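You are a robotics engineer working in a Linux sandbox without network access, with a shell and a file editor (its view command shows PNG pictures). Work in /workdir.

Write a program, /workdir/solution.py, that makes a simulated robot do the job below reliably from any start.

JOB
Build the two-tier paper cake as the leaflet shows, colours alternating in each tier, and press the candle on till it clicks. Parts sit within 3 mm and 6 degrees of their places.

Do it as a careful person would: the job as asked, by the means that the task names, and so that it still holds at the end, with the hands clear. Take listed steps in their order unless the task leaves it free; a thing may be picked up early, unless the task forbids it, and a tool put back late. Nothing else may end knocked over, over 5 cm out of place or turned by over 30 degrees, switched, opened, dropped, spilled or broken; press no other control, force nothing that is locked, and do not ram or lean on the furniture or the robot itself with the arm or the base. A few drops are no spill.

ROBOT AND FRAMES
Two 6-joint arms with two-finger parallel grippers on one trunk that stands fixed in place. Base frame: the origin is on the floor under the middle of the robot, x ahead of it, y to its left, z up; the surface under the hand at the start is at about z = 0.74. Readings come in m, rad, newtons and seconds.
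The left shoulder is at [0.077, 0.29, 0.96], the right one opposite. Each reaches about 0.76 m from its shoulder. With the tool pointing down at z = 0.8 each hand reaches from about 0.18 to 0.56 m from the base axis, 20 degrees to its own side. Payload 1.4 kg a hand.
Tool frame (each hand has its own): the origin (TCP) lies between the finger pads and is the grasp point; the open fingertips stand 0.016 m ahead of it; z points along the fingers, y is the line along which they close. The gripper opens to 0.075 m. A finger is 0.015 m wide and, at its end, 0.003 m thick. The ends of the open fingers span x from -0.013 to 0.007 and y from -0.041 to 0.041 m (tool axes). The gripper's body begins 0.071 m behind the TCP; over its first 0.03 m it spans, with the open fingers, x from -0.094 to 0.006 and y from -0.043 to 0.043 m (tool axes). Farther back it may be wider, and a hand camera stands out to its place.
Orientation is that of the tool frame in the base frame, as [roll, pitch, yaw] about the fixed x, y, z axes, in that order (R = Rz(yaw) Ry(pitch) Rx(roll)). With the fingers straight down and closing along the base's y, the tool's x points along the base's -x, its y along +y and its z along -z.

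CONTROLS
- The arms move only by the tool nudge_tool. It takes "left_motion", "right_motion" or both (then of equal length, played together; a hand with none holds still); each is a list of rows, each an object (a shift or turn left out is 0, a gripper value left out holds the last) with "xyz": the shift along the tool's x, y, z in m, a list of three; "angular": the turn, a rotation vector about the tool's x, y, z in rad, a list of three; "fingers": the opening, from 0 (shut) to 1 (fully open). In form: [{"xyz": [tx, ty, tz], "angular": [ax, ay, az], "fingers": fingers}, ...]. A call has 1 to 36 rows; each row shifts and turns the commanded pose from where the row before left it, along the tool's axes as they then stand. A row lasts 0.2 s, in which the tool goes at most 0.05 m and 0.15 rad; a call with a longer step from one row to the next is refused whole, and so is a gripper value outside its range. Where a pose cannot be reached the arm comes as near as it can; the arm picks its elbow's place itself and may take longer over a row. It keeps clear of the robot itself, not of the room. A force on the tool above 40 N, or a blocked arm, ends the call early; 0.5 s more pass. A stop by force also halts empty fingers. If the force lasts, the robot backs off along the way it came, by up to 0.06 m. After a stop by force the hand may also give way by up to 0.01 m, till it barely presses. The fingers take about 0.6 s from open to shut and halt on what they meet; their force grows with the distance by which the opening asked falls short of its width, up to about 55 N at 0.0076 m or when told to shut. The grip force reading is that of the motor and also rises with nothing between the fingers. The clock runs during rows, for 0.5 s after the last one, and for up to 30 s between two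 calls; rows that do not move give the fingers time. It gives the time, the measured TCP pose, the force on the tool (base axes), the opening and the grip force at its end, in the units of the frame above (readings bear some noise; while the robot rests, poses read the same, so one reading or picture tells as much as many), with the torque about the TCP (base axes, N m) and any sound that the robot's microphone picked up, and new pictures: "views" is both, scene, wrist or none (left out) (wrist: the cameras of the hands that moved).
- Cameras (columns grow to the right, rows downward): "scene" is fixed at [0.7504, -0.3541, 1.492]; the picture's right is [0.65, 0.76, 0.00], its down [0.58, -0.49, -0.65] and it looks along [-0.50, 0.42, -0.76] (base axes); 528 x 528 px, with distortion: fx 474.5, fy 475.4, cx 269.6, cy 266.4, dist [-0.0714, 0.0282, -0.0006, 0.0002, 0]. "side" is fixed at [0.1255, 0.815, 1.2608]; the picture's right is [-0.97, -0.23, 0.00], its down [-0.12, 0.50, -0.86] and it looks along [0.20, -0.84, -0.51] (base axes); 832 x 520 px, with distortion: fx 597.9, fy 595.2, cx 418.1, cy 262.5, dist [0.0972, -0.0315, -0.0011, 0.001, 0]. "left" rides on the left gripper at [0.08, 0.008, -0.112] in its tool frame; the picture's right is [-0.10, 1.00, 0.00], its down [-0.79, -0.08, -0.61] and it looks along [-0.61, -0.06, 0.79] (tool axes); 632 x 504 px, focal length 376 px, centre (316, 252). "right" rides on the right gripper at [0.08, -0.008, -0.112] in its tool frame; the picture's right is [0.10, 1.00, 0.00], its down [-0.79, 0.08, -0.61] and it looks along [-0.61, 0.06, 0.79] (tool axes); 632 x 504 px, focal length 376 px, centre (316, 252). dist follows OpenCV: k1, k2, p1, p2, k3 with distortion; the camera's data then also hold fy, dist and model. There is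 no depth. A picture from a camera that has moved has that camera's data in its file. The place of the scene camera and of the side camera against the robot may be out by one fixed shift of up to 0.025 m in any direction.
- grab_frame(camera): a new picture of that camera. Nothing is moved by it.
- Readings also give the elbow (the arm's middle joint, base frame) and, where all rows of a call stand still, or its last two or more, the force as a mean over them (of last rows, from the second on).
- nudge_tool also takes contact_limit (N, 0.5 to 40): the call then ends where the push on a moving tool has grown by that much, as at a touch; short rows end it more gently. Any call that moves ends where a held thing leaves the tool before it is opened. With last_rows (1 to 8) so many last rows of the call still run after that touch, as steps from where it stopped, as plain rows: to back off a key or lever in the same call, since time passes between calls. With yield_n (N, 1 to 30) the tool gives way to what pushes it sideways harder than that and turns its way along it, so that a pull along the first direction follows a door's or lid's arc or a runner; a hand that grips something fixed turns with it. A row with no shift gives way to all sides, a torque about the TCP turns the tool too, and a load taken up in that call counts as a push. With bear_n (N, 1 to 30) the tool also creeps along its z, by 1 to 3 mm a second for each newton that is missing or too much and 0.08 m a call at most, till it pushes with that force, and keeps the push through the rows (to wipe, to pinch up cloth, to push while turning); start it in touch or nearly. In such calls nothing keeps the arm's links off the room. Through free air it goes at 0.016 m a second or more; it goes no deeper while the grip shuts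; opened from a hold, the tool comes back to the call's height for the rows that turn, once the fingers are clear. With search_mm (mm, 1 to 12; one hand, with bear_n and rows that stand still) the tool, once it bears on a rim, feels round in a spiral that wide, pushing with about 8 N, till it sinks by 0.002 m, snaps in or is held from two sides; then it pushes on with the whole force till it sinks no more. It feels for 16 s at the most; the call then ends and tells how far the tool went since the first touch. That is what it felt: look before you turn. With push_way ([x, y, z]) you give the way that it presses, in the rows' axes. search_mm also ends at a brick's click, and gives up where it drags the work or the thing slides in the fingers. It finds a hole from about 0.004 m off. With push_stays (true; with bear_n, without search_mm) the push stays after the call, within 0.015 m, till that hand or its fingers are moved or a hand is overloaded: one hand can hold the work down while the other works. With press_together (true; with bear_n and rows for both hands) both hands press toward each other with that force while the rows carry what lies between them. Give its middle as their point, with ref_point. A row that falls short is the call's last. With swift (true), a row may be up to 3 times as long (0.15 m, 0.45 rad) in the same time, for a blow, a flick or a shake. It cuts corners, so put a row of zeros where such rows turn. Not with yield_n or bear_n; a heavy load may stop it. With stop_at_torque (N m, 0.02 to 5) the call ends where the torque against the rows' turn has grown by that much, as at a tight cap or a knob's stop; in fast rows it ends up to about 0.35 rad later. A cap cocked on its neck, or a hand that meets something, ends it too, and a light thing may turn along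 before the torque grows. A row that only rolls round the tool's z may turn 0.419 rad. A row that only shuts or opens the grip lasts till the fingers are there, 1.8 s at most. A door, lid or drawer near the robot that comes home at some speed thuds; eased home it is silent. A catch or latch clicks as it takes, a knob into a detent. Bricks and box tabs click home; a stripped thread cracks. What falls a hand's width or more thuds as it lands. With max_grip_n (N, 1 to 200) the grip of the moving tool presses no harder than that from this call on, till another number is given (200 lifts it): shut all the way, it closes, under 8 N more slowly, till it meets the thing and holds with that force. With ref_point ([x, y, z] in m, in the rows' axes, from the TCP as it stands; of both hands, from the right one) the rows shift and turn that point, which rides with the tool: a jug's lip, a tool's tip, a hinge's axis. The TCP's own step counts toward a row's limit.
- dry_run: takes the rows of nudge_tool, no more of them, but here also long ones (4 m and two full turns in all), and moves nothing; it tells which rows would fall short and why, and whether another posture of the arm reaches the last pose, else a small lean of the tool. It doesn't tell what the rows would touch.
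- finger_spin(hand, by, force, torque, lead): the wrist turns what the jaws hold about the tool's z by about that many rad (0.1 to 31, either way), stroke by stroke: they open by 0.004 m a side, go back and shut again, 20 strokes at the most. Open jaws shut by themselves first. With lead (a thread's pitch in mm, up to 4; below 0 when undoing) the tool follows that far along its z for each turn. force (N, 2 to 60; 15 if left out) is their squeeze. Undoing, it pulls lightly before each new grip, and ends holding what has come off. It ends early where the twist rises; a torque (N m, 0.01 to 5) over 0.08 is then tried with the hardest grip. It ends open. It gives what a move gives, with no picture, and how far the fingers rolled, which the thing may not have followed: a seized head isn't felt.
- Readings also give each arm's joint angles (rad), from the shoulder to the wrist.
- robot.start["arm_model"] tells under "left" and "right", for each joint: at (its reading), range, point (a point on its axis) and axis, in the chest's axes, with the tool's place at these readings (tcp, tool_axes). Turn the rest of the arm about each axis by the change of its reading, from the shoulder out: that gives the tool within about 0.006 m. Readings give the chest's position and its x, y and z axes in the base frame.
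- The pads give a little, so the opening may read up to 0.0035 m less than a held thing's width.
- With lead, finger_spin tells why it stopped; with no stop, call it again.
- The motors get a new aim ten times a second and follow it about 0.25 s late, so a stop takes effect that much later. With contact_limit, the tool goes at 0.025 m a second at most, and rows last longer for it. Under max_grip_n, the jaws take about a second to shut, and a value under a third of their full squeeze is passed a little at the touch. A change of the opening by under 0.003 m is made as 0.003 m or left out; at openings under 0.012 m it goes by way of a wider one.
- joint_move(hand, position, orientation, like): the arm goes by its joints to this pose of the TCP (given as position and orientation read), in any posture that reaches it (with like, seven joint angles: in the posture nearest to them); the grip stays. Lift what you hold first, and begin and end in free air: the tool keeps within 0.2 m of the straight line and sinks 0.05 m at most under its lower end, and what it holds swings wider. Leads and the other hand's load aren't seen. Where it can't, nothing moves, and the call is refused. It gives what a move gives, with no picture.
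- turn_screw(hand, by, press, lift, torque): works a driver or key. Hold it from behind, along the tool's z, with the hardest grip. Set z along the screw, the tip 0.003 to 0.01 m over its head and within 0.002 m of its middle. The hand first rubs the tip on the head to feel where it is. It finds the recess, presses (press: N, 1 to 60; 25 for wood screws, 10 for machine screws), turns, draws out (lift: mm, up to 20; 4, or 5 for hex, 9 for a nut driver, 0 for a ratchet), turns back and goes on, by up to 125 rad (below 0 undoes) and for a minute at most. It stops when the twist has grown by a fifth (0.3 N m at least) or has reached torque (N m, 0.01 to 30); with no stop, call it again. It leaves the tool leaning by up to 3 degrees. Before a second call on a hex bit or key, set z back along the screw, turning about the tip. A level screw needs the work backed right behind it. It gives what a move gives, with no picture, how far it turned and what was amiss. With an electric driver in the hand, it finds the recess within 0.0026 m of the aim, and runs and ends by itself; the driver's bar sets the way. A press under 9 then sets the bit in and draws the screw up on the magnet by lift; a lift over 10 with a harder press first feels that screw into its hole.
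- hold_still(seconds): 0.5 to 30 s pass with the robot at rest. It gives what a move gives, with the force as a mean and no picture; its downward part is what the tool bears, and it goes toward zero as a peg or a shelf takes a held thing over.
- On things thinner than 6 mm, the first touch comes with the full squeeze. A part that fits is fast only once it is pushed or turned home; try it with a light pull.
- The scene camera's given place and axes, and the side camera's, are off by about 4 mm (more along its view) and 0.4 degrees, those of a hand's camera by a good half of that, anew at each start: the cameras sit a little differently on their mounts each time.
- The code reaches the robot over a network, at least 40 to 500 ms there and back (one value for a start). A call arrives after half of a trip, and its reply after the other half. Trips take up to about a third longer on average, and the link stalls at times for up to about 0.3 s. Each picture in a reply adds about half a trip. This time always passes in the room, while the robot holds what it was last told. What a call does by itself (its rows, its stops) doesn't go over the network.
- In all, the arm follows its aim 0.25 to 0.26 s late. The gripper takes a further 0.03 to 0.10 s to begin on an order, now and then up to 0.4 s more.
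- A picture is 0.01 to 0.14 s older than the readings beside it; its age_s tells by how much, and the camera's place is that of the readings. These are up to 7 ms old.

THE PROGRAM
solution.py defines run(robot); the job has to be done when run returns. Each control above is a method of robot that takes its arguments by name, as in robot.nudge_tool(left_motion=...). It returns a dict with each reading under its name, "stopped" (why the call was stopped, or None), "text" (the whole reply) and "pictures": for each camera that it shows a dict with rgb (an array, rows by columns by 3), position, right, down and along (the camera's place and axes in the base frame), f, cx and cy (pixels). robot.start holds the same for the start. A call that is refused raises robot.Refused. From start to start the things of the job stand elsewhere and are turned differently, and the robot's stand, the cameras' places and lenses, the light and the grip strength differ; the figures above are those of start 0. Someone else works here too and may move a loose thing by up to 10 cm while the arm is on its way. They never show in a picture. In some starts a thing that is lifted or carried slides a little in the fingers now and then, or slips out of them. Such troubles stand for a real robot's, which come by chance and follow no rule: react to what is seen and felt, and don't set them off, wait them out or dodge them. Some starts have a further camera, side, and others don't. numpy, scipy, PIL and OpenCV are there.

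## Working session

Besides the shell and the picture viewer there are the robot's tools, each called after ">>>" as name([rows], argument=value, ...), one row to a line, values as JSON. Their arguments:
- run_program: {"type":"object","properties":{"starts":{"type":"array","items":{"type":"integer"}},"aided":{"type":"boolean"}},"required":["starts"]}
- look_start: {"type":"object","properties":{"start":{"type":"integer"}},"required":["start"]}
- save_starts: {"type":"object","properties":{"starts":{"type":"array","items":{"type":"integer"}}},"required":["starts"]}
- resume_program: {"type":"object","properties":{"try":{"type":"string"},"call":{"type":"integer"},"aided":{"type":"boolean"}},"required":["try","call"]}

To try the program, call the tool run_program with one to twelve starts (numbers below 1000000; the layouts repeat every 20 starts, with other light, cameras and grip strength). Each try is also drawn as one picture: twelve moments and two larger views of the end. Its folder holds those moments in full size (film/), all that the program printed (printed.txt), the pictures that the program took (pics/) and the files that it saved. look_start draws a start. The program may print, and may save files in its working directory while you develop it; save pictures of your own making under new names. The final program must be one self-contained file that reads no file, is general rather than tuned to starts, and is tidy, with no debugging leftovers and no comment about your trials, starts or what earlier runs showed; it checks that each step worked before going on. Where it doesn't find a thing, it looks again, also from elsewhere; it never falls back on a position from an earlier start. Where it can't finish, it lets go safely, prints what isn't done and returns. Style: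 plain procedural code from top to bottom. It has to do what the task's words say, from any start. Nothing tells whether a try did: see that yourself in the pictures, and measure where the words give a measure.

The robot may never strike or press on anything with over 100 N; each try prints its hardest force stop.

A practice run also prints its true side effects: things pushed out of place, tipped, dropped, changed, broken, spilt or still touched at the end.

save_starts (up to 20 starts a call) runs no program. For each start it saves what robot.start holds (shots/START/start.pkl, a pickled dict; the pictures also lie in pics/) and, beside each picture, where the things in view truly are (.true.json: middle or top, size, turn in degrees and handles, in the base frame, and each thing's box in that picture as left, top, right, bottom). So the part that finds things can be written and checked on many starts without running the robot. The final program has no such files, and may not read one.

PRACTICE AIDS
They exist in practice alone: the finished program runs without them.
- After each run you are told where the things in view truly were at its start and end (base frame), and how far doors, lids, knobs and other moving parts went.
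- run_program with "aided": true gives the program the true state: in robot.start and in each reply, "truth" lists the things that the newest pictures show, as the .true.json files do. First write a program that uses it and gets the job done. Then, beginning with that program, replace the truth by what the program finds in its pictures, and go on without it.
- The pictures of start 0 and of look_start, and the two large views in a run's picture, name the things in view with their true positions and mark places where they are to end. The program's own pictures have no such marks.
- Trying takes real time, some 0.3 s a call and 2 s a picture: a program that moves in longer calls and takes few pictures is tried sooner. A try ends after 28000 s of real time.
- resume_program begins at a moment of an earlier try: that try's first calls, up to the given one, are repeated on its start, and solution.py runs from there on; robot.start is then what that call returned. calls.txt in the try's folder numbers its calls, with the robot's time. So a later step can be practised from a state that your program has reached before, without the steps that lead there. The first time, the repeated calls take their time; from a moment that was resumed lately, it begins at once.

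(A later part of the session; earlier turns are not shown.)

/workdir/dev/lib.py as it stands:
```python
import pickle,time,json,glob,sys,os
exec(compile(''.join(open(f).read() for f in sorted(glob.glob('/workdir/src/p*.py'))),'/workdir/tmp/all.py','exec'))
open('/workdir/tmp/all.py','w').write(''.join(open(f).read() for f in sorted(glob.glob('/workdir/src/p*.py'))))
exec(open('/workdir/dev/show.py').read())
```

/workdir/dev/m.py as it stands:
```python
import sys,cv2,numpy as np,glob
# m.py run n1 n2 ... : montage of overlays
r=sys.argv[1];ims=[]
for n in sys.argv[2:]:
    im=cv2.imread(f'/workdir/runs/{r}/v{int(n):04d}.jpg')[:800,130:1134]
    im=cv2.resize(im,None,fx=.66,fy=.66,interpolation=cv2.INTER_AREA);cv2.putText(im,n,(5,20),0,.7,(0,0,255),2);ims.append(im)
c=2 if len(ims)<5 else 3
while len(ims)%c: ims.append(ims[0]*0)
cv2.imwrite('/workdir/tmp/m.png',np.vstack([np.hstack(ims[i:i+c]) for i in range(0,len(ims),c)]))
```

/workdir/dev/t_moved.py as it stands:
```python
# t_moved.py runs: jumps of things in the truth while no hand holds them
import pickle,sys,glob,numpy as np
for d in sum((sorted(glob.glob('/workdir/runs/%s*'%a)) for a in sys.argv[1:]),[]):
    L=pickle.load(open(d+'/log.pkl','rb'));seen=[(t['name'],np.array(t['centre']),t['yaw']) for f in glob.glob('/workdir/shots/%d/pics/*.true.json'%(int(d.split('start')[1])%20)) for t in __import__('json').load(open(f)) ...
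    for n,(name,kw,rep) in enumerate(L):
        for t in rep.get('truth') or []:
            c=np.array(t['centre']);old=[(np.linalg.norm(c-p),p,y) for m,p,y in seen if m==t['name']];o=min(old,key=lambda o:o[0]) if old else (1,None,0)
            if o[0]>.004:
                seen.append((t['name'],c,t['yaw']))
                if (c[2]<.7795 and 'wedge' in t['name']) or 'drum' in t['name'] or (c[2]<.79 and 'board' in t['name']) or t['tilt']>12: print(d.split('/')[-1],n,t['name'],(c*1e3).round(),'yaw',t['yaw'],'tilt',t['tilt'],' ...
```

>>> run_program(starts=[105,106,107,109,111,115,117,118,100,104], aided=true)

```text
start 105: the program ran to its end; ended at 1000 s after 519 calls; force stops 0; side effects: none; picture: runs/018_start105/film.png
truly, at the start (base frame, m): gold cake drum middle [0.384, 0.175, 0.804], turned -17.0 degrees; large pink cake wedge middle [0.298, 0.342, 0.772], turned 2.0 degrees; large brown cake wedge middle [0.298, 0.422, 0.772], turned -178.0 degrees; large pink cake wedge middle [0.393, 0.426, 0.772], turned 2.0 degrees; large brown cake wedge middle [0.292, 0.502, 0.772], turned 2.0 degrees; large pink cake wedge middle [0.393, 0.506, 0.772], turned -178.0 degrees; large brown cake wedge middle [0.399, 0.346, 0.772], turned -178.0 degrees; large pink cake wedge middle [0.494, 0.35, 0.772], turned 2.0 degrees; large brown cake wedge middle [0.494, 0.43, 0.772], turned -178.0 degrees; small tier board middle [0.5, -0.133, 0.778], turned -11.0 degrees; small yellow cake wedge middle [0.309, 0.002, 0.768], turned 11.0 degrees; small white cake wedge middle [0.312, -0.078, 0.768], turned -5.0 degrees; small yellow cake wedge middle [0.379, 0.005, 0.768], turned -9.0 degrees; small white cake wedge middle [0.315, -0.158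, 0.768], turned 8.0 degrees; small yellow cake wedge middle [0.385, -0.156, 0.768], turned 14.0 degrees; small white cake wedge middle [0.382, -0.075, 0.768], turned -2.0 degrees
truly, at the end (base frame, m): gold cake drum middle [0.384, 0.175, 0.804], turned -17.0 degrees; large pink cake wedge middle [0.385, 0.126, 0.784], turned -88.0 degrees; large brown cake wedge middle [0.42, 0.141, 0.784], turned -43.0 degrees; large pink cake wedge middle [0.433, 0.176, 0.784], turned 2.0 degrees; large brown cake wedge middle [0.418, 0.211, 0.784], turned 47.0 degrees; large pink cake wedge middle [0.335, 0.174, 0.784], turned -178.0 degrees; large brown cake wedge middle [0.347, 0.209, 0.784], turned 137.0 degrees; large pink cake wedge middle [0.382, 0.225, 0.784], turned 92.0 degrees; large brown cake wedge middle [0.349, 0.138, 0.784], turned -133.0 degrees; small tier board middle [0.384, 0.174, 0.823], turned 19.0 degrees; small yellow cake wedge middle [0.385, 0.143, 0.824], turned -88.0 degrees; small white cake wedge middle [0.358, 0.158, 0.824], turned -147.0 degrees; small yellow cake wedge middle [0.411, 0.191, 0.824], turned 32.0 degrees; small white cake wedge middle [0.411, 0.16, 0.824], turned -28.0 degrees; small yellow cake wedge middle [0.355, 0.188, 0.824], turned 151.0 degrees; small white cake wedge middle [0.382, 0.207, 0.824], turned 92.0 degrees
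done
calls 519 cpu 97

start 106: the program ran to its end; ended at 1068 s after 521 calls; force stops 0; side effects: none; picture: runs/018_start106/film.png
truly, at the start (base frame, m): gold cake drum middle [0.441, 0.109, 0.804], turned -107.0 degrees; large pink cake wedge middle [0.373, 0.281, 0.772], turned -1.0 degrees; large brown cake wedge middle [0.377, 0.361, 0.772], turned 179.0 degrees; large pink cake wedge middle [0.472, 0.36, 0.772], turned -1.0 degrees; large brown cake wedge middle [0.375, 0.441, 0.772], turned -1.0 degrees; large pink cake wedge middle [0.476, 0.44, 0.772], turned 179.0 degrees; large brown cake wedge middle [0.475, 0.28, 0.772], turned 179.0 degrees; large pink cake wedge middle [0.569, 0.279, 0.772], turned -1.0 degrees; large brown cake wedge middle [0.573, 0.359, 0.772], turned 179.0 degrees; small tier board middle [0.536, -0.188, 0.778], turned -91.0 degrees; small yellow cake wedge middle [0.367, -0.059, 0.768], turned 8.0 degrees; small white cake wedge middle [0.366, -0.138, 0.768], turned -8.0 degrees; small yellow cake wedge middle [0.437, -0.059, 0.768], turned -12.0 degrees; small white cake wedge middle [0.365, -0.219, 0.768], turned 5.0 degrees; small yellow cake wedge middle [0.435, -0.254, 0.768], turned -80.0 degrees; small white cake wedge middle [0.436, -0.139, 0.768], turned -5.0 degrees
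truly, at the end (base frame, m): gold cake drum middle [0.441, 0.109, 0.804], turned -107.0 degrees; large pink cake wedge middle [0.439, 0.06, 0.784], turned -91.0 degrees; large brown cake wedge middle [0.475, 0.073, 0.784], turned -46.0 degrees; large pink cake wedge middle [0.491, 0.108, 0.784], turned -1.0 degrees; large brown cake wedge middle [0.477, 0.143, 0.784], turned 44.0 degrees; large pink cake wedge middle [0.443, 0.158, 0.784], turned 89.0 degrees; large brown cake wedge middle [0.405, 0.075, 0.784], turned -137.0 degrees; large pink cake wedge middle [0.392, 0.112, 0.784], turned 178.0 degrees; large brown cake wedge middle [0.407, 0.146, 0.784], turned 133.0 degrees; small tier board middle [0.441, 0.108, 0.823], turned -61.0 degrees; small yellow cake wedge middle [0.414, 0.125, 0.824], turned 148.0 degrees; small white cake wedge middle [0.442, 0.14, 0.824], turned 88.0 degrees; small yellow cake wedge middle [0.468, 0.123, 0.824], turned 29.0 degrees; small white cake wedge middle [0.414, 0.092, 0.824], turned -153.0 degrees; small yellow cake wedge middle [0.44, 0.077, 0.824], turned -93.0 degrees; small white cake wedge middle [0.468, 0.091, 0.824], turned -32.0 degrees
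done
calls 521 cpu 96

start 107: the program ran to its end; ended at 1084 s after 488 calls; force stops 0; side effects: none; picture: runs/018_start107/film.png
truly, at the start (base frame, m): gold cake drum middle [0.44, 0.098, 0.804], turned 179.0 degrees; large pink cake wedge middle [0.323, 0.292, 0.772], turned 0.0 degrees; large brown cake wedge middle [0.326, 0.372, 0.772], turned 180.0 degrees; large pink cake wedge middle [0.421, 0.371, 0.772], turned 0.0 degrees; large brown cake wedge middle [0.324, 0.452, 0.772], turned 0.0 degrees; large pink cake wedge middle [0.425, 0.451, 0.772], turned 180.0 degrees; large brown cake wedge middle [0.424, 0.291, 0.772], turned 180.0 degrees; large pink cake wedge middle [0.519, 0.291, 0.772], turned 0.0 degrees; large brown cake wedge middle [0.522, 0.371, 0.772], turned 180.0 degrees; small tier board middle [0.487, -0.177, 0.778], turned -90.0 degrees; small yellow cake wedge middle [0.317, -0.048, 0.768], turned 9.0 degrees; small white cake wedge middle [0.317, -0.128, 0.768], turned -7.0 degrees; small yellow cake wedge middle [0.387, -0.048, 0.768], turned -11.0 degrees; small white cake wedge middle [0.316, -0.208, 0.768], turned 6.0 degrees; small yellow cake wedge middle [0.386, -0.209, 0.768], turned 12.0 degrees; small white cake wedge middle [0.387, -0.128, 0.768], turned -4.0 degrees
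truly, at the end (base frame, m): gold cake drum middle [0.44, 0.098, 0.804], turned 179.0 degrees; large pink cake wedge middle [0.439, 0.049, 0.784], turned -91.0 degrees; large brown cake wedge middle [0.405, 0.134, 0.784], turned 134.0 degrees; large pink cake wedge middle [0.49, 0.098, 0.784], turned -1.0 degrees; large brown cake wedge middle [0.476, 0.133, 0.784], turned 44.0 degrees; large pink cake wedge middle [0.39, 0.099, 0.784], turned 179.0 degrees; large brown cake wedge middle [0.404, 0.063, 0.784], turned -136.0 degrees; large pink cake wedge middle [0.44, 0.148, 0.784], turned 89.0 degrees; large brown cake wedge middle [0.474, 0.062, 0.784], turned -46.0 degrees; small tier board middle [0.44, 0.099, 0.823], turned -61.0 degrees; small yellow cake wedge middle [0.441, 0.066, 0.824], turned -90.0 degrees; small white cake wedge middle [0.439, 0.129, 0.824], turned 89.0 degrees; small yellow cake wedge middle [0.467, 0.115, 0.824], turned 30.0 degrees; small white cake wedge middle [0.413, 0.082, 0.824], turned -150.0 degrees; small yellow cake wedge middle [0.412, 0.114, 0.824], turned 149.0 degrees; small white cake wedge middle [0.468, 0.083, 0.824], turned -29.0 degrees
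done
calls 488 cpu 91

start 109: the program ran to its end; ended at 995 s after 523 calls; force stops 0; side effects: none; picture: runs/018_start109/film.png
truly, at the start (base frame, m): gold cake drum middle [0.438, -0.029, 0.804], turned -88.0 degrees; large pink cake wedge middle [0.313, 0.135, 0.772], turned 2.0 degrees; large brown cake wedge middle [0.314, 0.215, 0.772], turned -178.0 degrees; large pink cake wedge middle [0.408, 0.218, 0.772], turned 2.0 degrees; large brown cake wedge middle [0.308, 0.295, 0.772], turned 2.0 degrees; large pink cake wedge middle [0.409, 0.298, 0.772], turned -178.0 degrees; large brown cake wedge middle [0.414, 0.138, 0.772], turned -178.0 degrees; large pink cake wedge middle [0.509, 0.142, 0.772], turned 2.0 degrees; large brown cake wedge middle [0.51, 0.222, 0.772], turned -178.0 degrees; small tier board middle [0.496, -0.327, 0.778], turned -88.0 degrees; small yellow cake wedge middle [0.321, -0.205, 0.768], turned 11.0 degrees; small white cake wedge middle [0.324, -0.285, 0.768], turned -5.0 degrees; small yellow cake wedge middle [0.391, -0.202, 0.768], turned -9.0 degrees; small white cake wedge middle [0.327, -0.365, 0.768], turned 8.0 degrees; small yellow cake wedge middle [0.397, -0.363, 0.768], turned 14.0 degrees; small white cake wedge middle [0.394, -0.282, 0.768], turned -2.0 degrees
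truly, at the end (base frame, m): gold cake drum middle [0.438, -0.029, 0.804], turned -88.0 degrees; large pink cake wedge middle [0.441, -0.078, 0.784], turned -88.0 degrees; large brown cake wedge middle [0.401, 0.006, 0.784], turned 137.0 degrees; large pink cake wedge middle [0.435, 0.021, 0.784], turned 92.0 degrees; large brown cake wedge middle [0.474, -0.063, 0.784], turned -43.0 degrees; large pink cake wedge middle [0.388, -0.03, 0.784], turned -178.0 degrees; large brown cake wedge middle [0.404, -0.063, 0.784], turned -133.0 degrees; large pink cake wedge middle [0.488, -0.027, 0.784], turned 2.0 degrees; large brown cake wedge middle [0.472, 0.008, 0.784], turned 47.0 degrees; small tier board middle [0.438, -0.029, 0.823], turned 120.0 degrees; small yellow cake wedge middle [0.44, -0.06, 0.824], turned -86.0 degrees; small white cake wedge middle [0.412, -0.047, 0.824], turned -147.0 degrees; small yellow cake wedge middle [0.409, -0.016, 0.824], turned 154.0 degrees; small white cake wedge middle [0.465, -0.043, 0.824], turned -26.0 degrees; small yellow cake wedge middle [0.463, -0.012, 0.824], turned 33.0 degrees; small white cake wedge middle [0.435, 0.001, 0.824], turned 95.0 degrees
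done
calls 523 cpu 116

start 111: the program ran to its end; ended at 235 s after 111 calls; force stops 0; side effects: none; picture: runs/018_start111/film.png
truly, at the start (base frame, m): gold cake drum middle [0.326, 0.06, 0.804], turned -88.0 degrees; large pink cake wedge middle [0.2, 0.223, 0.772], turned 2.0 degrees; large brown cake wedge middle [0.2, 0.303, 0.772], turned -178.0 degrees; large pink cake wedge middle [0.294, 0.307, 0.772], turned 2.0 degrees; large brown cake wedge middle [0.193, 0.383, 0.772], turned 2.0 degrees; large pink cake wedge middle [0.294, 0.387, 0.772], turned -178.0 degrees; large brown cake wedge middle [0.301, 0.227, 0.772], turned -178.0 degrees; large pink cake wedge middle [0.395, 0.231, 0.772], turned 2.0 degrees; large brown cake wedge middle [0.395, 0.311, 0.772], turned -178.0 degrees; small tier board middle [0.387, -0.238, 0.778], turned -88.0 degrees; small yellow cake wedge middle [0.211, -0.118, 0.768], turned 11.0 degrees; small white cake wedge middle [0.214, -0.197, 0.768], turned -5.0 degrees; small yellow cake wedge middle [0.281, -0.114, 0.768], turned -9.0 degrees; small white cake wedge middle [0.217, -0.277, 0.768], turned 8.0 degrees; small yellow cake wedge middle [0.287, -0.275, 0.768], turned 14.0 degrees; small white cake wedge middle [0.284, -0.194, 0.768], turned -2.0 degrees
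truly, at the end (base frame, m): gold cake drum middle [0.326, 0.06, 0.804], turned -88.0 degrees; large pink cake wedge middle [0.2, 0.223, 0.772], turned 2.0 degrees; large brown cake wedge middle [0.2, 0.303, 0.772], turned -178.0 degrees; large pink cake wedge middle [0.294, 0.307, 0.772], turned 2.0 degrees; large brown cake wedge middle [0.193, 0.383, 0.772], turned 2.0 degrees; large pink cake wedge middle [0.294, 0.387, 0.772], turned -178.0 degrees; large brown cake wedge middle [0.301, 0.227, 0.772], turned -178.0 degrees; large pink cake wedge middle [0.395, 0.231, 0.772], turned 2.0 degrees; large brown cake wedge middle [0.395, 0.311, 0.772], turned -178.0 degrees; small tier board middle [0.387, -0.238, 0.778], turned -88.0 degrees; small yellow cake wedge middle [0.211, -0.118, 0.768], turned 11.0 degrees; small white cake wedge middle [0.214, -0.197, 0.768], turned -5.0 degrees; small yellow cake wedge middle [0.281, -0.114, 0.768], turned -9.0 degrees; small white cake wedge middle [0.217, -0.277, 0.768], turned 8.0 degrees; small yellow cake wedge middle [0.287, -0.275, 0.768], turned 14.0 degrees; small white cake wedge middle [0.284, -0.194, 0.768], turned -2.0 degrees
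not all parts were found
calls 111 cpu 36

start 115: the program ran to its end; ended at 1018 s after 530 calls; force stops 0; side effects: none; picture: runs/018_start115/film.png
truly, at the start (base frame, m): gold cake drum middle [0.493, 0.063, 0.804], turned -90.0 degrees; large pink cake wedge middle [0.375, 0.232, 0.772], turned 0.0 degrees; large brown cake wedge middle [0.379, 0.312, 0.772], turned 180.0 degrees; large pink cake wedge middle [0.473, 0.311, 0.772], turned 0.0 degrees; large brown cake wedge middle [0.376, 0.392, 0.772], turned 0.0 degrees; large pink cake wedge middle [0.477, 0.391, 0.772], turned 180.0 degrees; large brown cake wedge middle [0.476, 0.231, 0.772], turned 180.0 degrees; large pink cake wedge middle [0.571, 0.23, 0.772], turned 0.0 degrees; large brown cake wedge middle [0.575, 0.31, 0.772], turned 180.0 degrees; small tier board middle [0.559, -0.225, 0.778], turned -71.0 degrees; small yellow cake wedge middle [0.369, -0.109, 0.768], turned 9.0 degrees; small white cake wedge middle [0.368, -0.188, 0.768], turned -7.0 degrees; small yellow cake wedge middle [0.439, -0.108, 0.768], turned -11.0 degrees; small white cake wedge middle [0.367, -0.269, 0.768], turned 6.0 degrees; small yellow cake wedge middle [0.437, -0.27, 0.768], turned 12.0 degrees; small white cake wedge middle [0.438, -0.189, 0.768], turned -4.0 degrees
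truly, at the end (base frame, m): gold cake drum middle [0.493, 0.063, 0.804], turned -90.0 degrees; large pink cake wedge middle [0.49, 0.013, 0.784], turned -92.0 degrees; large brown cake wedge middle [0.528, 0.097, 0.784], turned 43.0 degrees; large pink cake wedge middle [0.494, 0.112, 0.784], turned 88.0 degrees; large brown cake wedge middle [0.527, 0.027, 0.784], turned -48.0 degrees; large pink cake wedge middle [0.443, 0.065, 0.784], turned 179.0 degrees; large brown cake wedge middle [0.459, 0.099, 0.784], turned 133.0 degrees; large pink cake wedge middle [0.543, 0.062, 0.784], turned -2.0 degrees; large brown cake wedge middle [0.456, 0.029, 0.784], turned -137.0 degrees; small tier board middle [0.493, 0.063, 0.823], turned -43.0 degrees; small yellow cake wedge middle [0.522, 0.078, 0.824], turned 28.0 degrees; small white cake wedge middle [0.495, 0.094, 0.824], turned 87.0 degrees; small yellow cake wedge middle [0.491, 0.032, 0.824], turned -93.0 degrees; small white cake wedge middle [0.465, 0.048, 0.824], turned -153.0 degrees; small yellow cake wedge middle [0.467, 0.08, 0.824], turned 147.0 degrees; small white cake wedge middle [0.52, 0.046, 0.824], turned -32.0 degrees
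done
calls 530 cpu 108

start 117: the program ran to its end; ended at 994 s after 531 calls; force stops 0; side effects: none; picture: runs/018_start117/film.png
truly, at the start (base frame, m): gold cake drum middle [0.4, 0.119, 0.804], turned -92.0 degrees; large pink cake wedge middle [0.285, 0.291, 0.772], turned -2.0 degrees; large brown cake wedge middle [0.291, 0.371, 0.772], turned 178.0 degrees; large pink cake wedge middle [0.386, 0.368, 0.772], turned -2.0 degrees; large brown cake wedge middle [0.291, 0.451, 0.772], turned -2.0 degrees; large pink cake wedge middle [0.392, 0.448, 0.772], turned 178.0 degrees; large brown cake wedge middle [0.387, 0.288, 0.772], turned 178.0 degrees; large pink cake wedge middle [0.481, 0.285, 0.772], turned -2.0 degrees; large brown cake wedge middle [0.487, 0.364, 0.772], turned 178.0 degrees; small tier board middle [0.465, -0.207, 0.778], turned 68.0 degrees; small yellow cake wedge middle [0.271, -0.049, 0.768], turned 7.0 degrees; small white cake wedge middle [0.269, -0.128, 0.768], turned -9.0 degrees; small yellow cake wedge middle [0.341, -0.051, 0.768], turned -13.0 degrees; small white cake wedge middle [0.266, -0.209, 0.768], turned 4.0 degrees; small yellow cake wedge middle [0.336, -0.212, 0.768], turned 10.0 degrees; small white cake wedge middle [0.339, -0.131, 0.768], turned -6.0 degrees
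truly, at the end (base frame, m): gold cake drum middle [0.4, 0.119, 0.804], turned -92.0 degrees; large pink cake wedge middle [0.398, 0.07, 0.784], turned -92.0 degrees; large brown cake wedge middle [0.434, 0.154, 0.784], turned 44.0 degrees; large pink cake wedge middle [0.45, 0.117, 0.784], turned -1.0 degrees; large brown cake wedge middle [0.364, 0.085, 0.784], turned -136.0 degrees; large pink cake wedge middle [0.35, 0.12, 0.784], turned 179.0 degrees; large brown cake wedge middle [0.364, 0.155, 0.784], turned 134.0 degrees; large pink cake wedge middle [0.4, 0.169, 0.784], turned 89.0 degrees; large brown cake wedge middle [0.435, 0.083, 0.784], turned -47.0 degrees; small tier board middle [0.4, 0.119, 0.823], turned 99.0 degrees; small yellow cake wedge middle [0.372, 0.136, 0.824], turned 150.0 degrees; small white cake wedge middle [0.4, 0.15, 0.824], turned 89.0 degrees; small yellow cake wedge middle [0.427, 0.136, 0.824], turned 29.0 degrees; small white cake wedge middle [0.372, 0.105, 0.824], turned -151.0 degrees; small yellow cake wedge middle [0.399, 0.088, 0.824], turned -91.0 degrees; small white cake wedge middle [0.427, 0.104, 0.824], turned -30.0 degrees
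done
calls 531 cpu 101

start 118: the program ran to its end; ended at 1046 s after 549 calls; force stops 0; side effects: none; picture: runs/018_start118/film.png
truly, at the start (base frame, m): gold cake drum middle [0.388, 0.094, 0.804], turned -88.0 degrees; large pink cake wedge middle [0.261, 0.256, 0.772], turned 2.0 degrees; large brown cake wedge middle [0.261, 0.336, 0.772], turned -178.0 degrees; large pink cake wedge middle [0.356, 0.34, 0.772], turned 2.0 degrees; large brown cake wedge middle [0.255, 0.416, 0.772], turned 2.0 degrees; large pink cake wedge middle [0.356, 0.421, 0.772], turned -178.0 degrees; large brown cake wedge middle [0.363, 0.261, 0.772], turned -178.0 degrees; large pink cake wedge middle [0.457, 0.265, 0.772], turned 2.0 degrees; large brown cake wedge middle [0.457, 0.345, 0.772], turned -178.0 degrees; small tier board middle [0.449, -0.204, 0.778], turned -88.0 degrees; small yellow cake wedge middle [0.273, -0.084, 0.768], turned 11.0 degrees; small white cake wedge middle [0.276, -0.163, 0.768], turned -5.0 degrees; small yellow cake wedge middle [0.343, -0.08, 0.768], turned -9.0 degrees; small white cake wedge middle [0.279, -0.244, 0.768], turned 8.0 degrees; small yellow cake wedge middle [0.349, -0.241, 0.768], turned 14.0 degrees; small white cake wedge middle [0.346, -0.16, 0.768], turned -2.0 degrees
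truly, at the end (base frame, m): gold cake drum middle [0.388, 0.094, 0.804], turned -88.0 degrees; large pink cake wedge middle [0.387, 0.143, 0.784], turned 91.0 degrees; large brown cake wedge middle [0.352, 0.128, 0.784], turned 136.0 degrees; large pink cake wedge middle [0.437, 0.094, 0.784], turned 1.0 degrees; large brown cake wedge middle [0.423, 0.129, 0.784], turned 46.0 degrees; large pink cake wedge middle [0.338, 0.093, 0.784], turned -178.0 degrees; large brown cake wedge middle [0.423, 0.059, 0.784], turned -45.0 degrees; large pink cake wedge middle [0.388, 0.043, 0.784], turned -89.0 degrees; large brown cake wedge middle [0.354, 0.058, 0.784], turned -133.0 degrees; small tier board middle [0.388, 0.094, 0.823], turned -13.0 degrees; small yellow cake wedge middle [0.388, 0.063, 0.824], turned -89.0 degrees; small white cake wedge middle [0.386, 0.126, 0.824], turned 90.0 degrees; small yellow cake wedge middle [0.415, 0.11, 0.824], turned 31.0 degrees; small white cake wedge middle [0.361, 0.077, 0.824], turned -149.0 degrees; small yellow cake wedge middle [0.359, 0.109, 0.824], turned 150.0 degrees; small white cake wedge middle [0.416, 0.078, 0.824], turned -29.0 degrees
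done
calls 549 cpu 110

start 100: the program ran to its end; ended at 1107 s after 571 calls; force stops 0; side effects: none; picture: runs/018_start100/film.png
truly, at the start (base frame, m): gold cake drum middle [0.27, 0.071, 0.804], turned 4.0 degrees; large pink cake wedge middle [0.211, 0.233, 0.772], turned 1.0 degrees; large brown cake wedge middle [0.213, 0.313, 0.772], turned -179.0 degrees; large pink cake wedge middle [0.307, 0.315, 0.772], turned 1.0 degrees; large brown cake wedge middle [0.208, 0.393, 0.772], turned 1.0 degrees; large pink cake wedge middle [0.309, 0.395, 0.772], turned -179.0 degrees; large brown cake wedge middle [0.312, 0.235, 0.772], turned -179.0 degrees; large pink cake wedge middle [0.407, 0.237, 0.772], turned 1.0 degrees; large brown cake wedge middle [0.409, 0.318, 0.772], turned -179.0 degrees; small tier board middle [0.389, -0.231, 0.778], turned -89.0 degrees; small yellow cake wedge middle [0.215, -0.107, 0.768], turned 10.0 degrees; small white cake wedge middle [0.217, -0.186, 0.768], turned -6.0 degrees; small yellow cake wedge middle [0.285, -0.105, 0.768], turned -10.0 degrees; small white cake wedge middle [0.219, -0.267, 0.768], turned 7.0 degrees; small yellow cake wedge middle [0.289, -0.266, 0.768], turned 13.0 degrees; small white cake wedge middle [0.287, -0.185, 0.768], turned -3.0 degrees
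truly, at the end (base frame, m): gold cake drum middle [0.27, 0.07, 0.804], turned 4.0 degrees; large pink cake wedge middle [0.269, 0.119, 0.784], turned 91.0 degrees; large brown cake wedge middle [0.235, 0.104, 0.784], turned 136.0 degrees; large pink cake wedge middle [0.271, 0.021, 0.784], turned -89.0 degrees; large brown cake wedge middle [0.305, 0.105, 0.784], turned 46.0 degrees; large pink cake wedge middle [0.22, 0.069, 0.784], turned -179.0 degrees; large brown cake wedge middle [0.236, 0.035, 0.784], turned -134.0 degrees; large pink cake wedge middle [0.32, 0.071, 0.784], turned 1.0 degrees; large brown cake wedge middle [0.306, 0.036, 0.784], turned -44.0 degrees; small tier board middle [0.271, 0.07, 0.823], turned 67.0 degrees; small yellow cake wedge middle [0.296, 0.09, 0.824], turned 35.0 degrees; small white cake wedge middle [0.246, 0.054, 0.824], turned -147.0 degrees; small yellow cake wedge middle [0.274, 0.039, 0.824], turned -83.0 degrees; small white cake wedge middle [0.299, 0.056, 0.827], turned -23.0 degrees; small yellow cake wedge middle [0.243, 0.085, 0.824], turned 153.0 degrees; small white cake wedge middle [0.269, 0.103, 0.824], turned 94.0 degrees
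done
calls 571 cpu 110

start 104: the program ran to its end; ended at 1054 s after 580 calls; force stops 0; side effects: none; picture: runs/018_start104/film.png
truly, at the start (base frame, m): gold cake drum middle [0.338, 0.089, 0.804], turned -94.0 degrees; large pink cake wedge middle [0.23, 0.264, 0.772], turned -4.0 degrees; large brown cake wedge middle [0.238, 0.344, 0.772], turned 176.0 degrees; large pink cake wedge middle [0.333, 0.338, 0.772], turned -4.0 degrees; large brown cake wedge middle [0.24, 0.424, 0.772], turned -4.0 degrees; large pink cake wedge middle [0.341, 0.418, 0.772], turned 176.0 degrees; large brown cake wedge middle [0.331, 0.258, 0.772], turned 176.0 degrees; large pink cake wedge middle [0.425, 0.252, 0.772], turned -4.0 degrees; large brown cake wedge middle [0.434, 0.331, 0.772], turned 176.0 degrees; small tier board middle [0.387, -0.228, 0.778], turned -74.0 degrees; small yellow cake wedge middle [0.205, -0.075, 0.768], turned 5.0 degrees; small white cake wedge middle [0.199, -0.154, 0.768], turned -11.0 degrees; small yellow cake wedge middle [0.275, -0.079, 0.768], turned -15.0 degrees; small white cake wedge middle [0.194, -0.235, 0.768], turned 2.0 degrees; small yellow cake wedge middle [0.264, -0.239, 0.768], turned 8.0 degrees; small white cake wedge middle [0.269, -0.159, 0.768], turned -8.0 degrees
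truly, at the end (base frame, m): gold cake drum middle [0.338, 0.089, 0.804], turned -94.0 degrees; large pink cake wedge middle [0.341, 0.139, 0.784], turned 86.0 degrees; large brown cake wedge middle [0.305, 0.126, 0.784], turned 132.0 degrees; large pink cake wedge middle [0.334, 0.04, 0.784], turned -94.0 degrees; large brown cake wedge middle [0.375, 0.123, 0.784], turned 42.0 degrees; large pink cake wedge middle [0.288, 0.092, 0.784], turned 177.0 degrees; large brown cake wedge middle [0.3, 0.056, 0.784], turned -138.0 degrees; large pink cake wedge middle [0.388, 0.087, 0.784], turned -4.0 degrees; large brown cake wedge middle [0.372, 0.053, 0.784], turned -49.0 degrees; small tier board middle [0.339, 0.089, 0.823], turned 76.0 degrees; small yellow cake wedge middle [0.367, 0.102, 0.824], turned 24.0 degrees; small white cake wedge middle [0.311, 0.078, 0.824], turned -156.0 degrees; small yellow cake wedge middle [0.336, 0.058, 0.824], turned -95.0 degrees; small white cake wedge middle [0.365, 0.071, 0.824], turned -35.0 degrees; small yellow cake wedge middle [0.314, 0.108, 0.824], turned 144.0 degrees; small white cake wedge middle [0.343, 0.12, 0.824], turned 83.0 degrees
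done
calls 580 cpu 117
```

```bash
cd /workdir; python3 dev/ev.py 018; python3 dev/t_moved.py 018 | cut -c1-170 | head -40; head -70 runs/018_start111/trace.txt | grep look | cut -c1-200
```

```text
018_start100  large 8/8 max 0.9mm 0.0deg tilt 0 small 6/6 max 3.0mm 2.7deg tilt 8 phase 3.3 | plans 16 relay 0 nopick [] slip [] stop [] reach [] heard [('559', 'snap')] ['misfits []'] ['done', 'calls 571 cpu 110']
018_start104  large 8/8 max 1.4mm 0.9deg tilt 0 small 6/6 max 2.7mm 1.4deg tilt 0 phase -3.3 | plans 17 relay 0 nopick ['169'] slip [] stop [] reach [] heard [('571', 'snap')] ['misfits []'] ['done', 'calls 580 cpu 117']
018_start105  large 8/8 max 1.4mm 0.4deg tilt 0 small 6/6 max 1.8mm 1.7deg tilt 0 phase 1.0 | plans 16 relay 0 nopick [] slip [] stop [] reach [] heard [('510', 'snap')] ['misfits []'] ['done', 'calls 519 cpu 97']
018_start106  large 8/8 max 1.3mm 1.1deg tilt 0 small 6/6 max 2.0mm 1.6deg tilt 0 phase 0.7 | plans 16 relay 0 nopick [] slip [] stop [] reach [] heard [('512', 'snap')] ['misfits []'] ['done', 'calls 521 cpu 96']
018_start107  large 8/8 max 0.9mm 0.2deg tilt 0 small 6/6 max 0.9mm 2.4deg tilt 0 phase 2.2 | plans 16 relay 0 nopick [] slip [] stop [] reach [] heard [('479', 'snap')] ['misfits []'] ['done', 'calls 488 cpu 91']
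018_start109  large 8/8 max 2.2mm 0.0deg tilt 0 small 6/6 max 1.7mm 1.5deg tilt 0 phase 2.5 | plans 18 relay 1 nopick ['323'] slip [] stop [] reach [] heard [('514', 'snap')] ['misfits []'] ['done', 'calls 523 cpu 116']
018_start111  large none small none | plans 0 relay 0 nopick [] slip [] stop [] reach [] heard [] [] ['not all parts were found', 'calls 111 cpu 36']
018_start115  large 8/8 max 1.5mm 1.2deg tilt 0 small 6/6 max 1.0mm 0.9deg tilt 0 phase -1.1 | plans 17 relay 0 nopick ['444'] slip [] stop [] reach [] heard [('518', 'snap')] ['misfits []'] ['done', 'calls 530 cpu 108']
018_start117  large 8/8 max 1.7mm 1.1deg tilt 0 small 6/6 max 1.6mm 0.6deg tilt 0 phase 0.4 | plans 16 relay 0 nopick [] slip [] stop [] reach [] heard [('522', 'snap')] ['misfits []'] ['done', 'calls 531 cpu 101']
018_start118  large 8/8 max 1.6mm 1.3deg tilt 0 small 6/6 max 1.2mm 1.6deg tilt 0 phase 0.9 | plans 17 relay 0 nopick ['323'] slip [] stop [] reach [] heard [('540', 'snap')] ['misfits []'] ['done', 'calls 549 cpu 110']
018_start104 168 large brown cake wedge [440. 387. 772.] yaw -180.0 tilt 0 from [0.434 0.331 0.772] 176.0
018_start109 259 large brown cake wedge [325.  75. 772.] yaw -43.0 tilt 0 from [0.326 0.075 0.782] -43.0
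018_start109 322 small yellow cake wedge [ 444. -231.  768.] yaw -7.0 tilt 0 from [ 0.391 -0.202  0.768] -9.0
018_start115 443 small white cake wedge [ 460. -242.  768.] yaw -11.0 tilt 0 from [ 0.438 -0.189  0.768] -4.0
018_start118 321 small yellow cake wedge [ 410. -114.  768.] yaw -8.0 tilt 0 from [ 0.343 -0.08   0.768] -9.0
018_start118 322 small yellow cake wedge [ 418. -118.  768.] yaw -8.0 tilt 0 from [ 0.41  -0.114  0.768] -8.0
   0    0.0 look left 0:0.80 
   0    0.0 look right 0:0.82 
   9   17.5 look right 0:0.83 
  12   21.6 look right 0:0.81 
  17   33.7 look left 0:0.80 
  20   37.6 look left 0:0.80 
  22   40.7 look left 0:0.79 1:0.80 9:0.82 10:0.76 16:0.72 
  24   46.9 look left 0:0.81 1:0.82 2:0.85 3:0.83 5:0.82 6:0.71 
  26   52.9 look left 0:0.79 1:0.85 5:0.83 
  31   64.4 look right 0:0.83 1:0.81 5:0.82 9:0.83 10:0.80 11:0.78 13:0.85 16:0.66 
  33   70.3 look right 0:0.81 9:0.78 16:0.51 
  35   75.7 look right  
  40   88.3 look left  
  43   94.8 look left 0:0.83 1:0.82 2:0.85 3:0.80 4:0.81 5:0.79 6:0.75 7:0.75 
  46  101.2 look left 1:0.78 5:0.75 
  51  109.5 look right 0:0.82 9:0.80 10:0.73 11:0.76 12:0.75 13:0.78 14:0.83 15:0.84 16:0.73 
  54  115.2 look right 9:0.79 16:0.73 
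  59  125.1 look left 0:0.79 1:0.80 5:0.80 9:0.82 10:0.77 16:0.72 
  61  128.6 look left 0:0.78 
  64  133.3 look left 0:0.82 1:0.83 3:0.78 5:0.84 6:0.76 10:0.82 11:0.75 12:0.78 13:0.83 14:0.82 15:0.84 
  67  139.6 look left 0:0.80 1:0.73 9:0.81 16:0.77 
  69  144.0 look left 0:0.81 1:0.81 2:0.85 3:0.83 5:0.80 6:0.76 
  71  148.3 look left 0:0.79 1:0.83 5:0.77 
  76  160.0 look right 0:0.83 9:0.83 10:0.79 11:0.82 13:0.84 16:0.72 
  78  164.6 look right 0:0.82 9:0.78 
  80  168.1 look right  
  85  181.8 look left  
  88  187.6 look left 1:0.81 2:0.83 3:0.80 5:0.78 6:0.79 7:0.75 
  91  192.3 look left 5:0.79 
  96  202.7 look right 9:0.82 10:0.68 11:0.76 13:0.77 14:0.80 15:0.82 16:0.74 
  99  207.0 look right 9:0.82 
```

```bash
cd /workdir && cat dev/t_truth.py; grep -n "PLAN" runs/018_start100/trace.txt | tail -8; awk '$1>=395 && $1<=535' runs/018_start100/trace.txt | grep -v "look" | cut -c1-230 | sed 's/SEATED.* 9:/SEATED 9:/'
```

```text
# t_truth.py run a b parts... : estimate (after each look) against the truth, relative to the drum
exec(open('/workdir/dev/lib.py').read())
r=sys.argv[1];a,b=map(int,sys.argv[2:4]);ids=list(map(int,sys.argv[4:]))
L=pickle.load(open(f'/workdir/runs/{r}/log.pkl','rb'));S=pickle.load(open(f'/workdir/runs/{r}/states.pkl','rb'))
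CEN={'pink':(48.6,0,26.7),'brown':(48.6,0,26.7),'yellow':(31.8,0,22.7),'white':(31.8,0,22.7),'board':(0,0,25.3),'drum':(0,0,59),'candle':(0,0,33)}
for n in sorted(k for k in S if isinstance(k,int) and a<=k<=b):
    state.clear();state.update(pickle.loads(S[n]));rep=L[n][2];hand=L[n][1]['camera'];pic=rep['pictures'][hand]
    study(hand,{**pic,'rgb':cv2.imdecode(pic['rgb'],1)})
    T=rep['truth'];D=[t for t in L[0][2]['truth']+T if 'drum' in t['name']][-1];out=''
    off=np.array(D['centre'])*1e3-carried(state['parts'][0]['pose'],CEN['drum'])
    for i in ids:
        p=state['parts'][i];P_=pose_of(p);c=carried(P_,CEN[p['kind']])+off
        C=[t for t in T if p['kind'] in t['name']]
        if not C: continue
        t=min(C,key=lambda t:norm(np.array(t['centre'])*1e3-c))
        out+=' | %d%s m%.2f err %s yaw %.0f/%.0f tilt %.1f/%d z %.0f'%(i,'H' if p['hand'] else ' ',p['match'] or 0,(c-np.array(t['centre'])*1e3).round(1),heading(P_)/DEGREE,t['yaw'],tilt(P_)/DEGREE,t['tilt'],t['centre'][2]*1e3)
    print(n,out)
241: 302  577.4 PLAN right board#9 seat 0 lean 0 spin 15 cost 0.42 cpu 0.8
262: 326  622.9 PLAN right yellow#10 seat 270 lean 0 spin 45 cost 0.03 cpu 3.0
286: 353  677.3 PLAN right yellow#11 seat 150 lean 0 spin 15 cost 0.08 cpu 2.1
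312: 391  755.4 PLAN left yellow#12 seat 30 lean 0 spin 315 cost 0.35 cpu 1.2
337: 423  811.0 PLAN left white#15 seat 210 lean -9 spin 45 cost 0.82 cpu 2.5
363: 460  885.3 PLAN right white#13 seat 90 lean 9 spin 315 cost 1.23 cpu 1.7
388: 489  937.4 PLAN right white#14 seat 330 lean -9 spin 330 cost 1.04 cpu 0.8
418: 528 1018.5 PLAN right candle#16 seat 0 lean 0 spin 30 cost 0.78 cpu 1.1
 396  768.6 glide z812 [-0.3 -0.4  1.1  0.   0.2  0.1] F [1.5, -3.0, 0.5] gap 33.1
 398  771.2 glide z795 [-1.2 -0.1  1.3  0.   0.   0. ] F [-1.2, 2.9, -0.6] gap 33.1
 401  775.0 settle True 2 [-0.5 -0.1 -0.9  0.   0.1  0.3]
 403  780.2 glide z814 [-0.5 -0.1 -2.3  0.1  0.1  0. ] F [-0.1, -1.2, -0.8] gap 18.9
 403  780.2 PICK True gap 18.9 10.4
 405  786.2 travel left [315. 106. 910.] [-1.3 -0.6  2.   0.   0.   0.3] q [0.65 0.38 1.65 1.13 1.6  0.42]
 407  789.3 glide z888 [-1.4 -0.2 -0.2  0.1  0.1  0. ] F [-1.3, 0.2, -0.4] gap 18.9
 408  789.3 settle True 0 [-1.5 -0.2 -0.2  0.2  0.2  0.1]
 409  792.4 glide z867 [ 0.6 -0.6 -0.7 -0.1 -0.   0. ] F [0.6, 0.3, -0.3] gap 18.9
 410  794.5 glide z859 [ 0.2  0.4  0.4 -0.  -0.1  0.4] F [-0.6, 1.0, 1.0] gap 18.9
 413  798.6 settle True 2 [ 0.5 -0.1  0.6 -0.5  0.3  0.5]
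 414  800.8 glide z849 [-0.4 -0.3  0.6 -0.1  0.2  0.2] F [-0.9, 0.6, 0.2] gap 18.9
 418  806.5 settle True 3 [-0.4 -0.3 -0.5 -0.1 -0.2  0.2]
 420  811.0 glide z895 [-0.3  0.4  1.2 -0.2 -0.1 -0. ] F [1.1, -0.8, 0.3] gap 31.9
 421  811.0 SEATED 9:0.5/0.1 10:2.0/2.6 11:2.2/2.4 12:0.7/0.3 misfits []
 423  811.0 PLAN left white#15 seat 210 lean -9 spin 45 cost 0.82 cpu 2.5
 425  820.6 travel left [ 227. -165.  846.] [-0.9  1.1 -2.4  0.2  0.1  0.1] q [1.11 0.99 0.93 1.2  1.44 1.75]
 427  823.8 glide z813 [-0.7  0.6  0.3  0.1 -0.1  0.3] F [1.5, -1.2, -0.1] gap 34.9
 429  826.3 glide z796 [-0.7  0.2 -0.1  0.2  0.1  0.1] F [0.1, -0.1, -1.6] gap 34.9
 430  826.3 settle True 0 [-1.1  0.3 -0.1  0.2  0.   0.2]
 432  832.3 glide z816 [-1.3  3.  -2.5  0.4  0.1 -0. ] F [1.1, -0.2, 0.2] gap 18.7
 432  832.3 PICK True gap 18.7 13.9
 435  843.1 travel left [241.  60. 911.] [-2.7  0.  -0.7  0.3  0.3  0.4] q [ 1.12  0.41  1.63  1.24  1.7  -0.69]
 437  846.1 glide z889 [-1.9 -0.4  0.1 -0.   0.   0.1] F [-0.4, -0.1, -0.4] gap 18.7
 442  853.3 settle True 4 [-0.6 -0.4  0.9  0.2 -0.6 -0.3]
 443  855.5 glide z869 [-1.5 -0.8  0.  -0.3  0.4 -0.2] F [0.2, 0.6, 0.3] gap 18.7
 444  857.9 glide z861 [-0.8  0.2 -1.1  0.2  0.  -0.2] F [-0.5, 1.5, -0.1] gap 18.7
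 448  863.6 settle True 3 [-0.2  0.4 -0.7  0.2 -0.5 -0.4]
 449  865.7 glide z850 [-0.9  0.3  0.7 -0.   0.1 -0. ] F [0.6, 0.0, 0.9] gap 18.7
 453  871.4 settle True 3 [-0.   0.2 -0.1  0.1 -0.4 -0.2]
 455  876.0 glide z896 [-0.3  0.2  0.6 -0.  -0.  -0. ] F [-0.1, 0.3, -0.9] gap 31.8
 456  876.0 SEATED 9:0.6/0.1 10:1.9/2.9 11:2.2/2.4 12:0.9/0.2 15:1.1/0.3 misfits []
 458  885.3 travel left [250. 490. 960.] [-1.2  1.6 -0.9  0.   0.2  0.1] q [-0.67  0.03  1.89  1.25  1.62 -0.67]
 460  885.3 PLAN right white#13 seat 90 lean 9 spin 315 cost 1.23 cpu 1.7
 462  893.7 travel right [ 283. -166.  846.] [-2.4 -1.2 -1.  -0.1  0.2  0.1] q [0.46 0.09 2.27 0.74 1.75 1.25]
 464  896.8 glide z813 [-0.2 -1.  -1.  -0.1  0.2  0.2] F [-0.5, 0.4, -0.5] gap 32.3
 466  899.4 glide z796 [-0.  -0.3  0.4 -0.1  0.1  0.2] F [0.7, 0.6, -0.5] gap 32.3
 467  899.4 settle True 0 [-0.3 -0.   0.3 -0.1  0.1  0.3]
 469  905.0 glide z816 [ 0.8  0.6  2.1  0.  -0.2 -0.1] F [-0.3, -0.4, -0.6] gap 18.7
 469  905.0 PICK True gap 18.7 13.1
 471  912.7 travel right [279. 126. 912.] [ 0.7  0.2 -1.8 -0.1  0.3 -0.5] q [1.09 0.89 0.79 1.3  1.63 0.25]
 473  915.6 glide z890 [ 0.2 -0.4 -0.8 -0.2 -0.2 -0.1] F [1.7, 3.9, 0.9] gap 18.7
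 474  915.6 settle True 0 [ 0.  -0.6 -1.1 -0.2 -0.1 -0. ]
 475  918.7 glide z870 [ 0.2  1.1 -0.2  0.3 -0.  -0.1] F [0.0, 0.1, -0.4] gap 18.7
 476  921.1 glide z862 [ 0.7 -0.5 -0.3  0.1 -0.   0.2] F [0.5, 0.7, 0.3] gap 18.7
 477  921.1 settle True 0 [ 0.2 -0.1  0.2  0.   0.  -0.2]
 478  924.2 glide z851 [-0.2 -0.8  0.4 -0.1  0.1 -0.2] F [1.2, 1.3, 1.9] gap 18.7
 484  932.9 settle True 5 [ 0.3 -0.2 -0.5  0.2  0.3 -0.3]
 486  937.4 glide z897 [-0.5 -0.5 -0.2  0.1 -0.1  0. ] F [-0.4, -2.9, -1.2] gap 31.8
 487  937.4 SEATED 9:0.6/0.1 10:1.7/2.9 11:1.0/1.5 12:0.7/0.9 13:0.4/1.1 15:1.6/0.5 misfits []
 489  937.4 PLAN right white#14 seat 330 lean -9 spin 330 cost 1.04 cpu 0.8
 491  945.2 travel right [ 226. -255.  846.] [-0.5 -0.4 -0.1 -0.1  0.2  0.1] q [0.04 0.09 2.35 0.87 1.55 0.4 ]
 493  948.3 glide z813 [-0.6 -0.1 -0.4  0.2  0.2 -0. ] F [0.6, -0.4, -1.3] gap 34.8
 495  950.8 glide z796 [ 0.4 -0.3  0.6 -0.  -0.1 -0. ] F [-1.6, -0.4, 0.6] gap 34.8
 496  950.8 settle True 0 [ 0.3 -0.   1.   0.1 -0.1  0.1]
 498  956.9 glide z817 [ 4.5  0.1  1.2  0.  -0.6  0.1] F [1.2, 0.2, -0.7] gap 18.7
 498  956.9 PICK True gap 18.7 12.2
 500  963.6 travel right [317.  60. 912.] [ 0.9 -1.3 -1.2  0.1  0.   0.2] q [0.79 0.57 1.39 1.15 1.43 1.72]
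 502  966.6 glide z891 [ 1.8 -0.2  0.6 -0.2 -0.1 -0.2] F [-1.3, -1.0, -1.0] gap 18.7
 503  966.6 settle True 0 [ 1.   0.2  0.2 -0.  -0.1 -0. ]
 504  969.8 glide z871 [ 0.6 -0.7  0.6  0.1 -0.3  0.1] F [-1.1, -1.0, -0.3] gap 18.7
 505  972.2 glide z863 [ 1.3 -0.4 -0.6 -0.1  0.1 -0.4] F [0.0, 0.0, 0.4] gap 18.7
 508  976.3 settle True 2 [ 0.4  0.6 -0.   0.4  0.2 -0.6]
 509  978.5 glide z852 [-0.7 -0.4  0.2  0.2  0.1  0.1] F [-0.8, 1.0, 0.9] gap 18.7
 517  990.7 settle False 7 [-0.8  1.1  2.2  0.4  0.2  0. ]
 519  995.2 glide z901 [-0.4  0.1  1.1  0.1  0.  -0.1] F [-0.7, -0.5, -0.3] gap 31.6
 520  995.2 SEATED 9:0.5/0.1 10:0.6/2.2 11:0.9/2.1 12:1.7/0.1 13:0.4/1.4 14:0.7/1.3 15:1.6/1.2 misfits []
 522 1004.2 travel right [ 250. -440.  960.] [ 1.1 -0.8 -0.5 -0.3  0.1  0.1] q [-0.51  0.07  1.84  1.24  1.64 -0.59]
 524 1010.5 travel left [271.  78. 907.] [ 1.6  0.1 -1.4  0.1  0.1  0.3] q [0.79 0.45 1.59 1.22 1.56 0.32]
 525 1010.5 SEATED 9:0.5/0.1 10:0.5/2.1 11:1.3/2.0 12:1.8/0.4 13:0.8/0.9 14:0.7/1.5 15:1.8/1.4 misfits []
 527 1018.5 travel left [250. 490. 960.] [ 0.4  2.2  0.3  0.2 -0.2 -0. ] q [-0.67  0.02  1.89  1.25  1.62 -0.67]
 528 1018.5 PLAN right candle#16 seat 0 lean 0 spin 30 cost 0.78 cpu 1.1
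 530 1025.6 travel right [ 394. -102.  849.] [ 0.4  0.3 -0.9  0.2  0.2  0.1] q [ 0.54  0.7   1.4   1.04  1.59 -0.06]
 532 1028.1 glide z834 [ 1.1 -0.9 -0.2  0.1  0.1 -0.2] F [2.7, 0.9, -0.3] gap 31.6
 534 1032.2 glide z768 [-0.  -0.7  0.7 -0.   0.1 -0.2] F [-1.1, 0.5, -1.0] gap 31.6
 535 1032.2 settle True 0 [-0.  -0.5  0.7 -0.   0.1 -0.1]
```

```bash
cd /workdir && python3 dev/m.py 018_start111 43 88 
```

```text
(no output)
```

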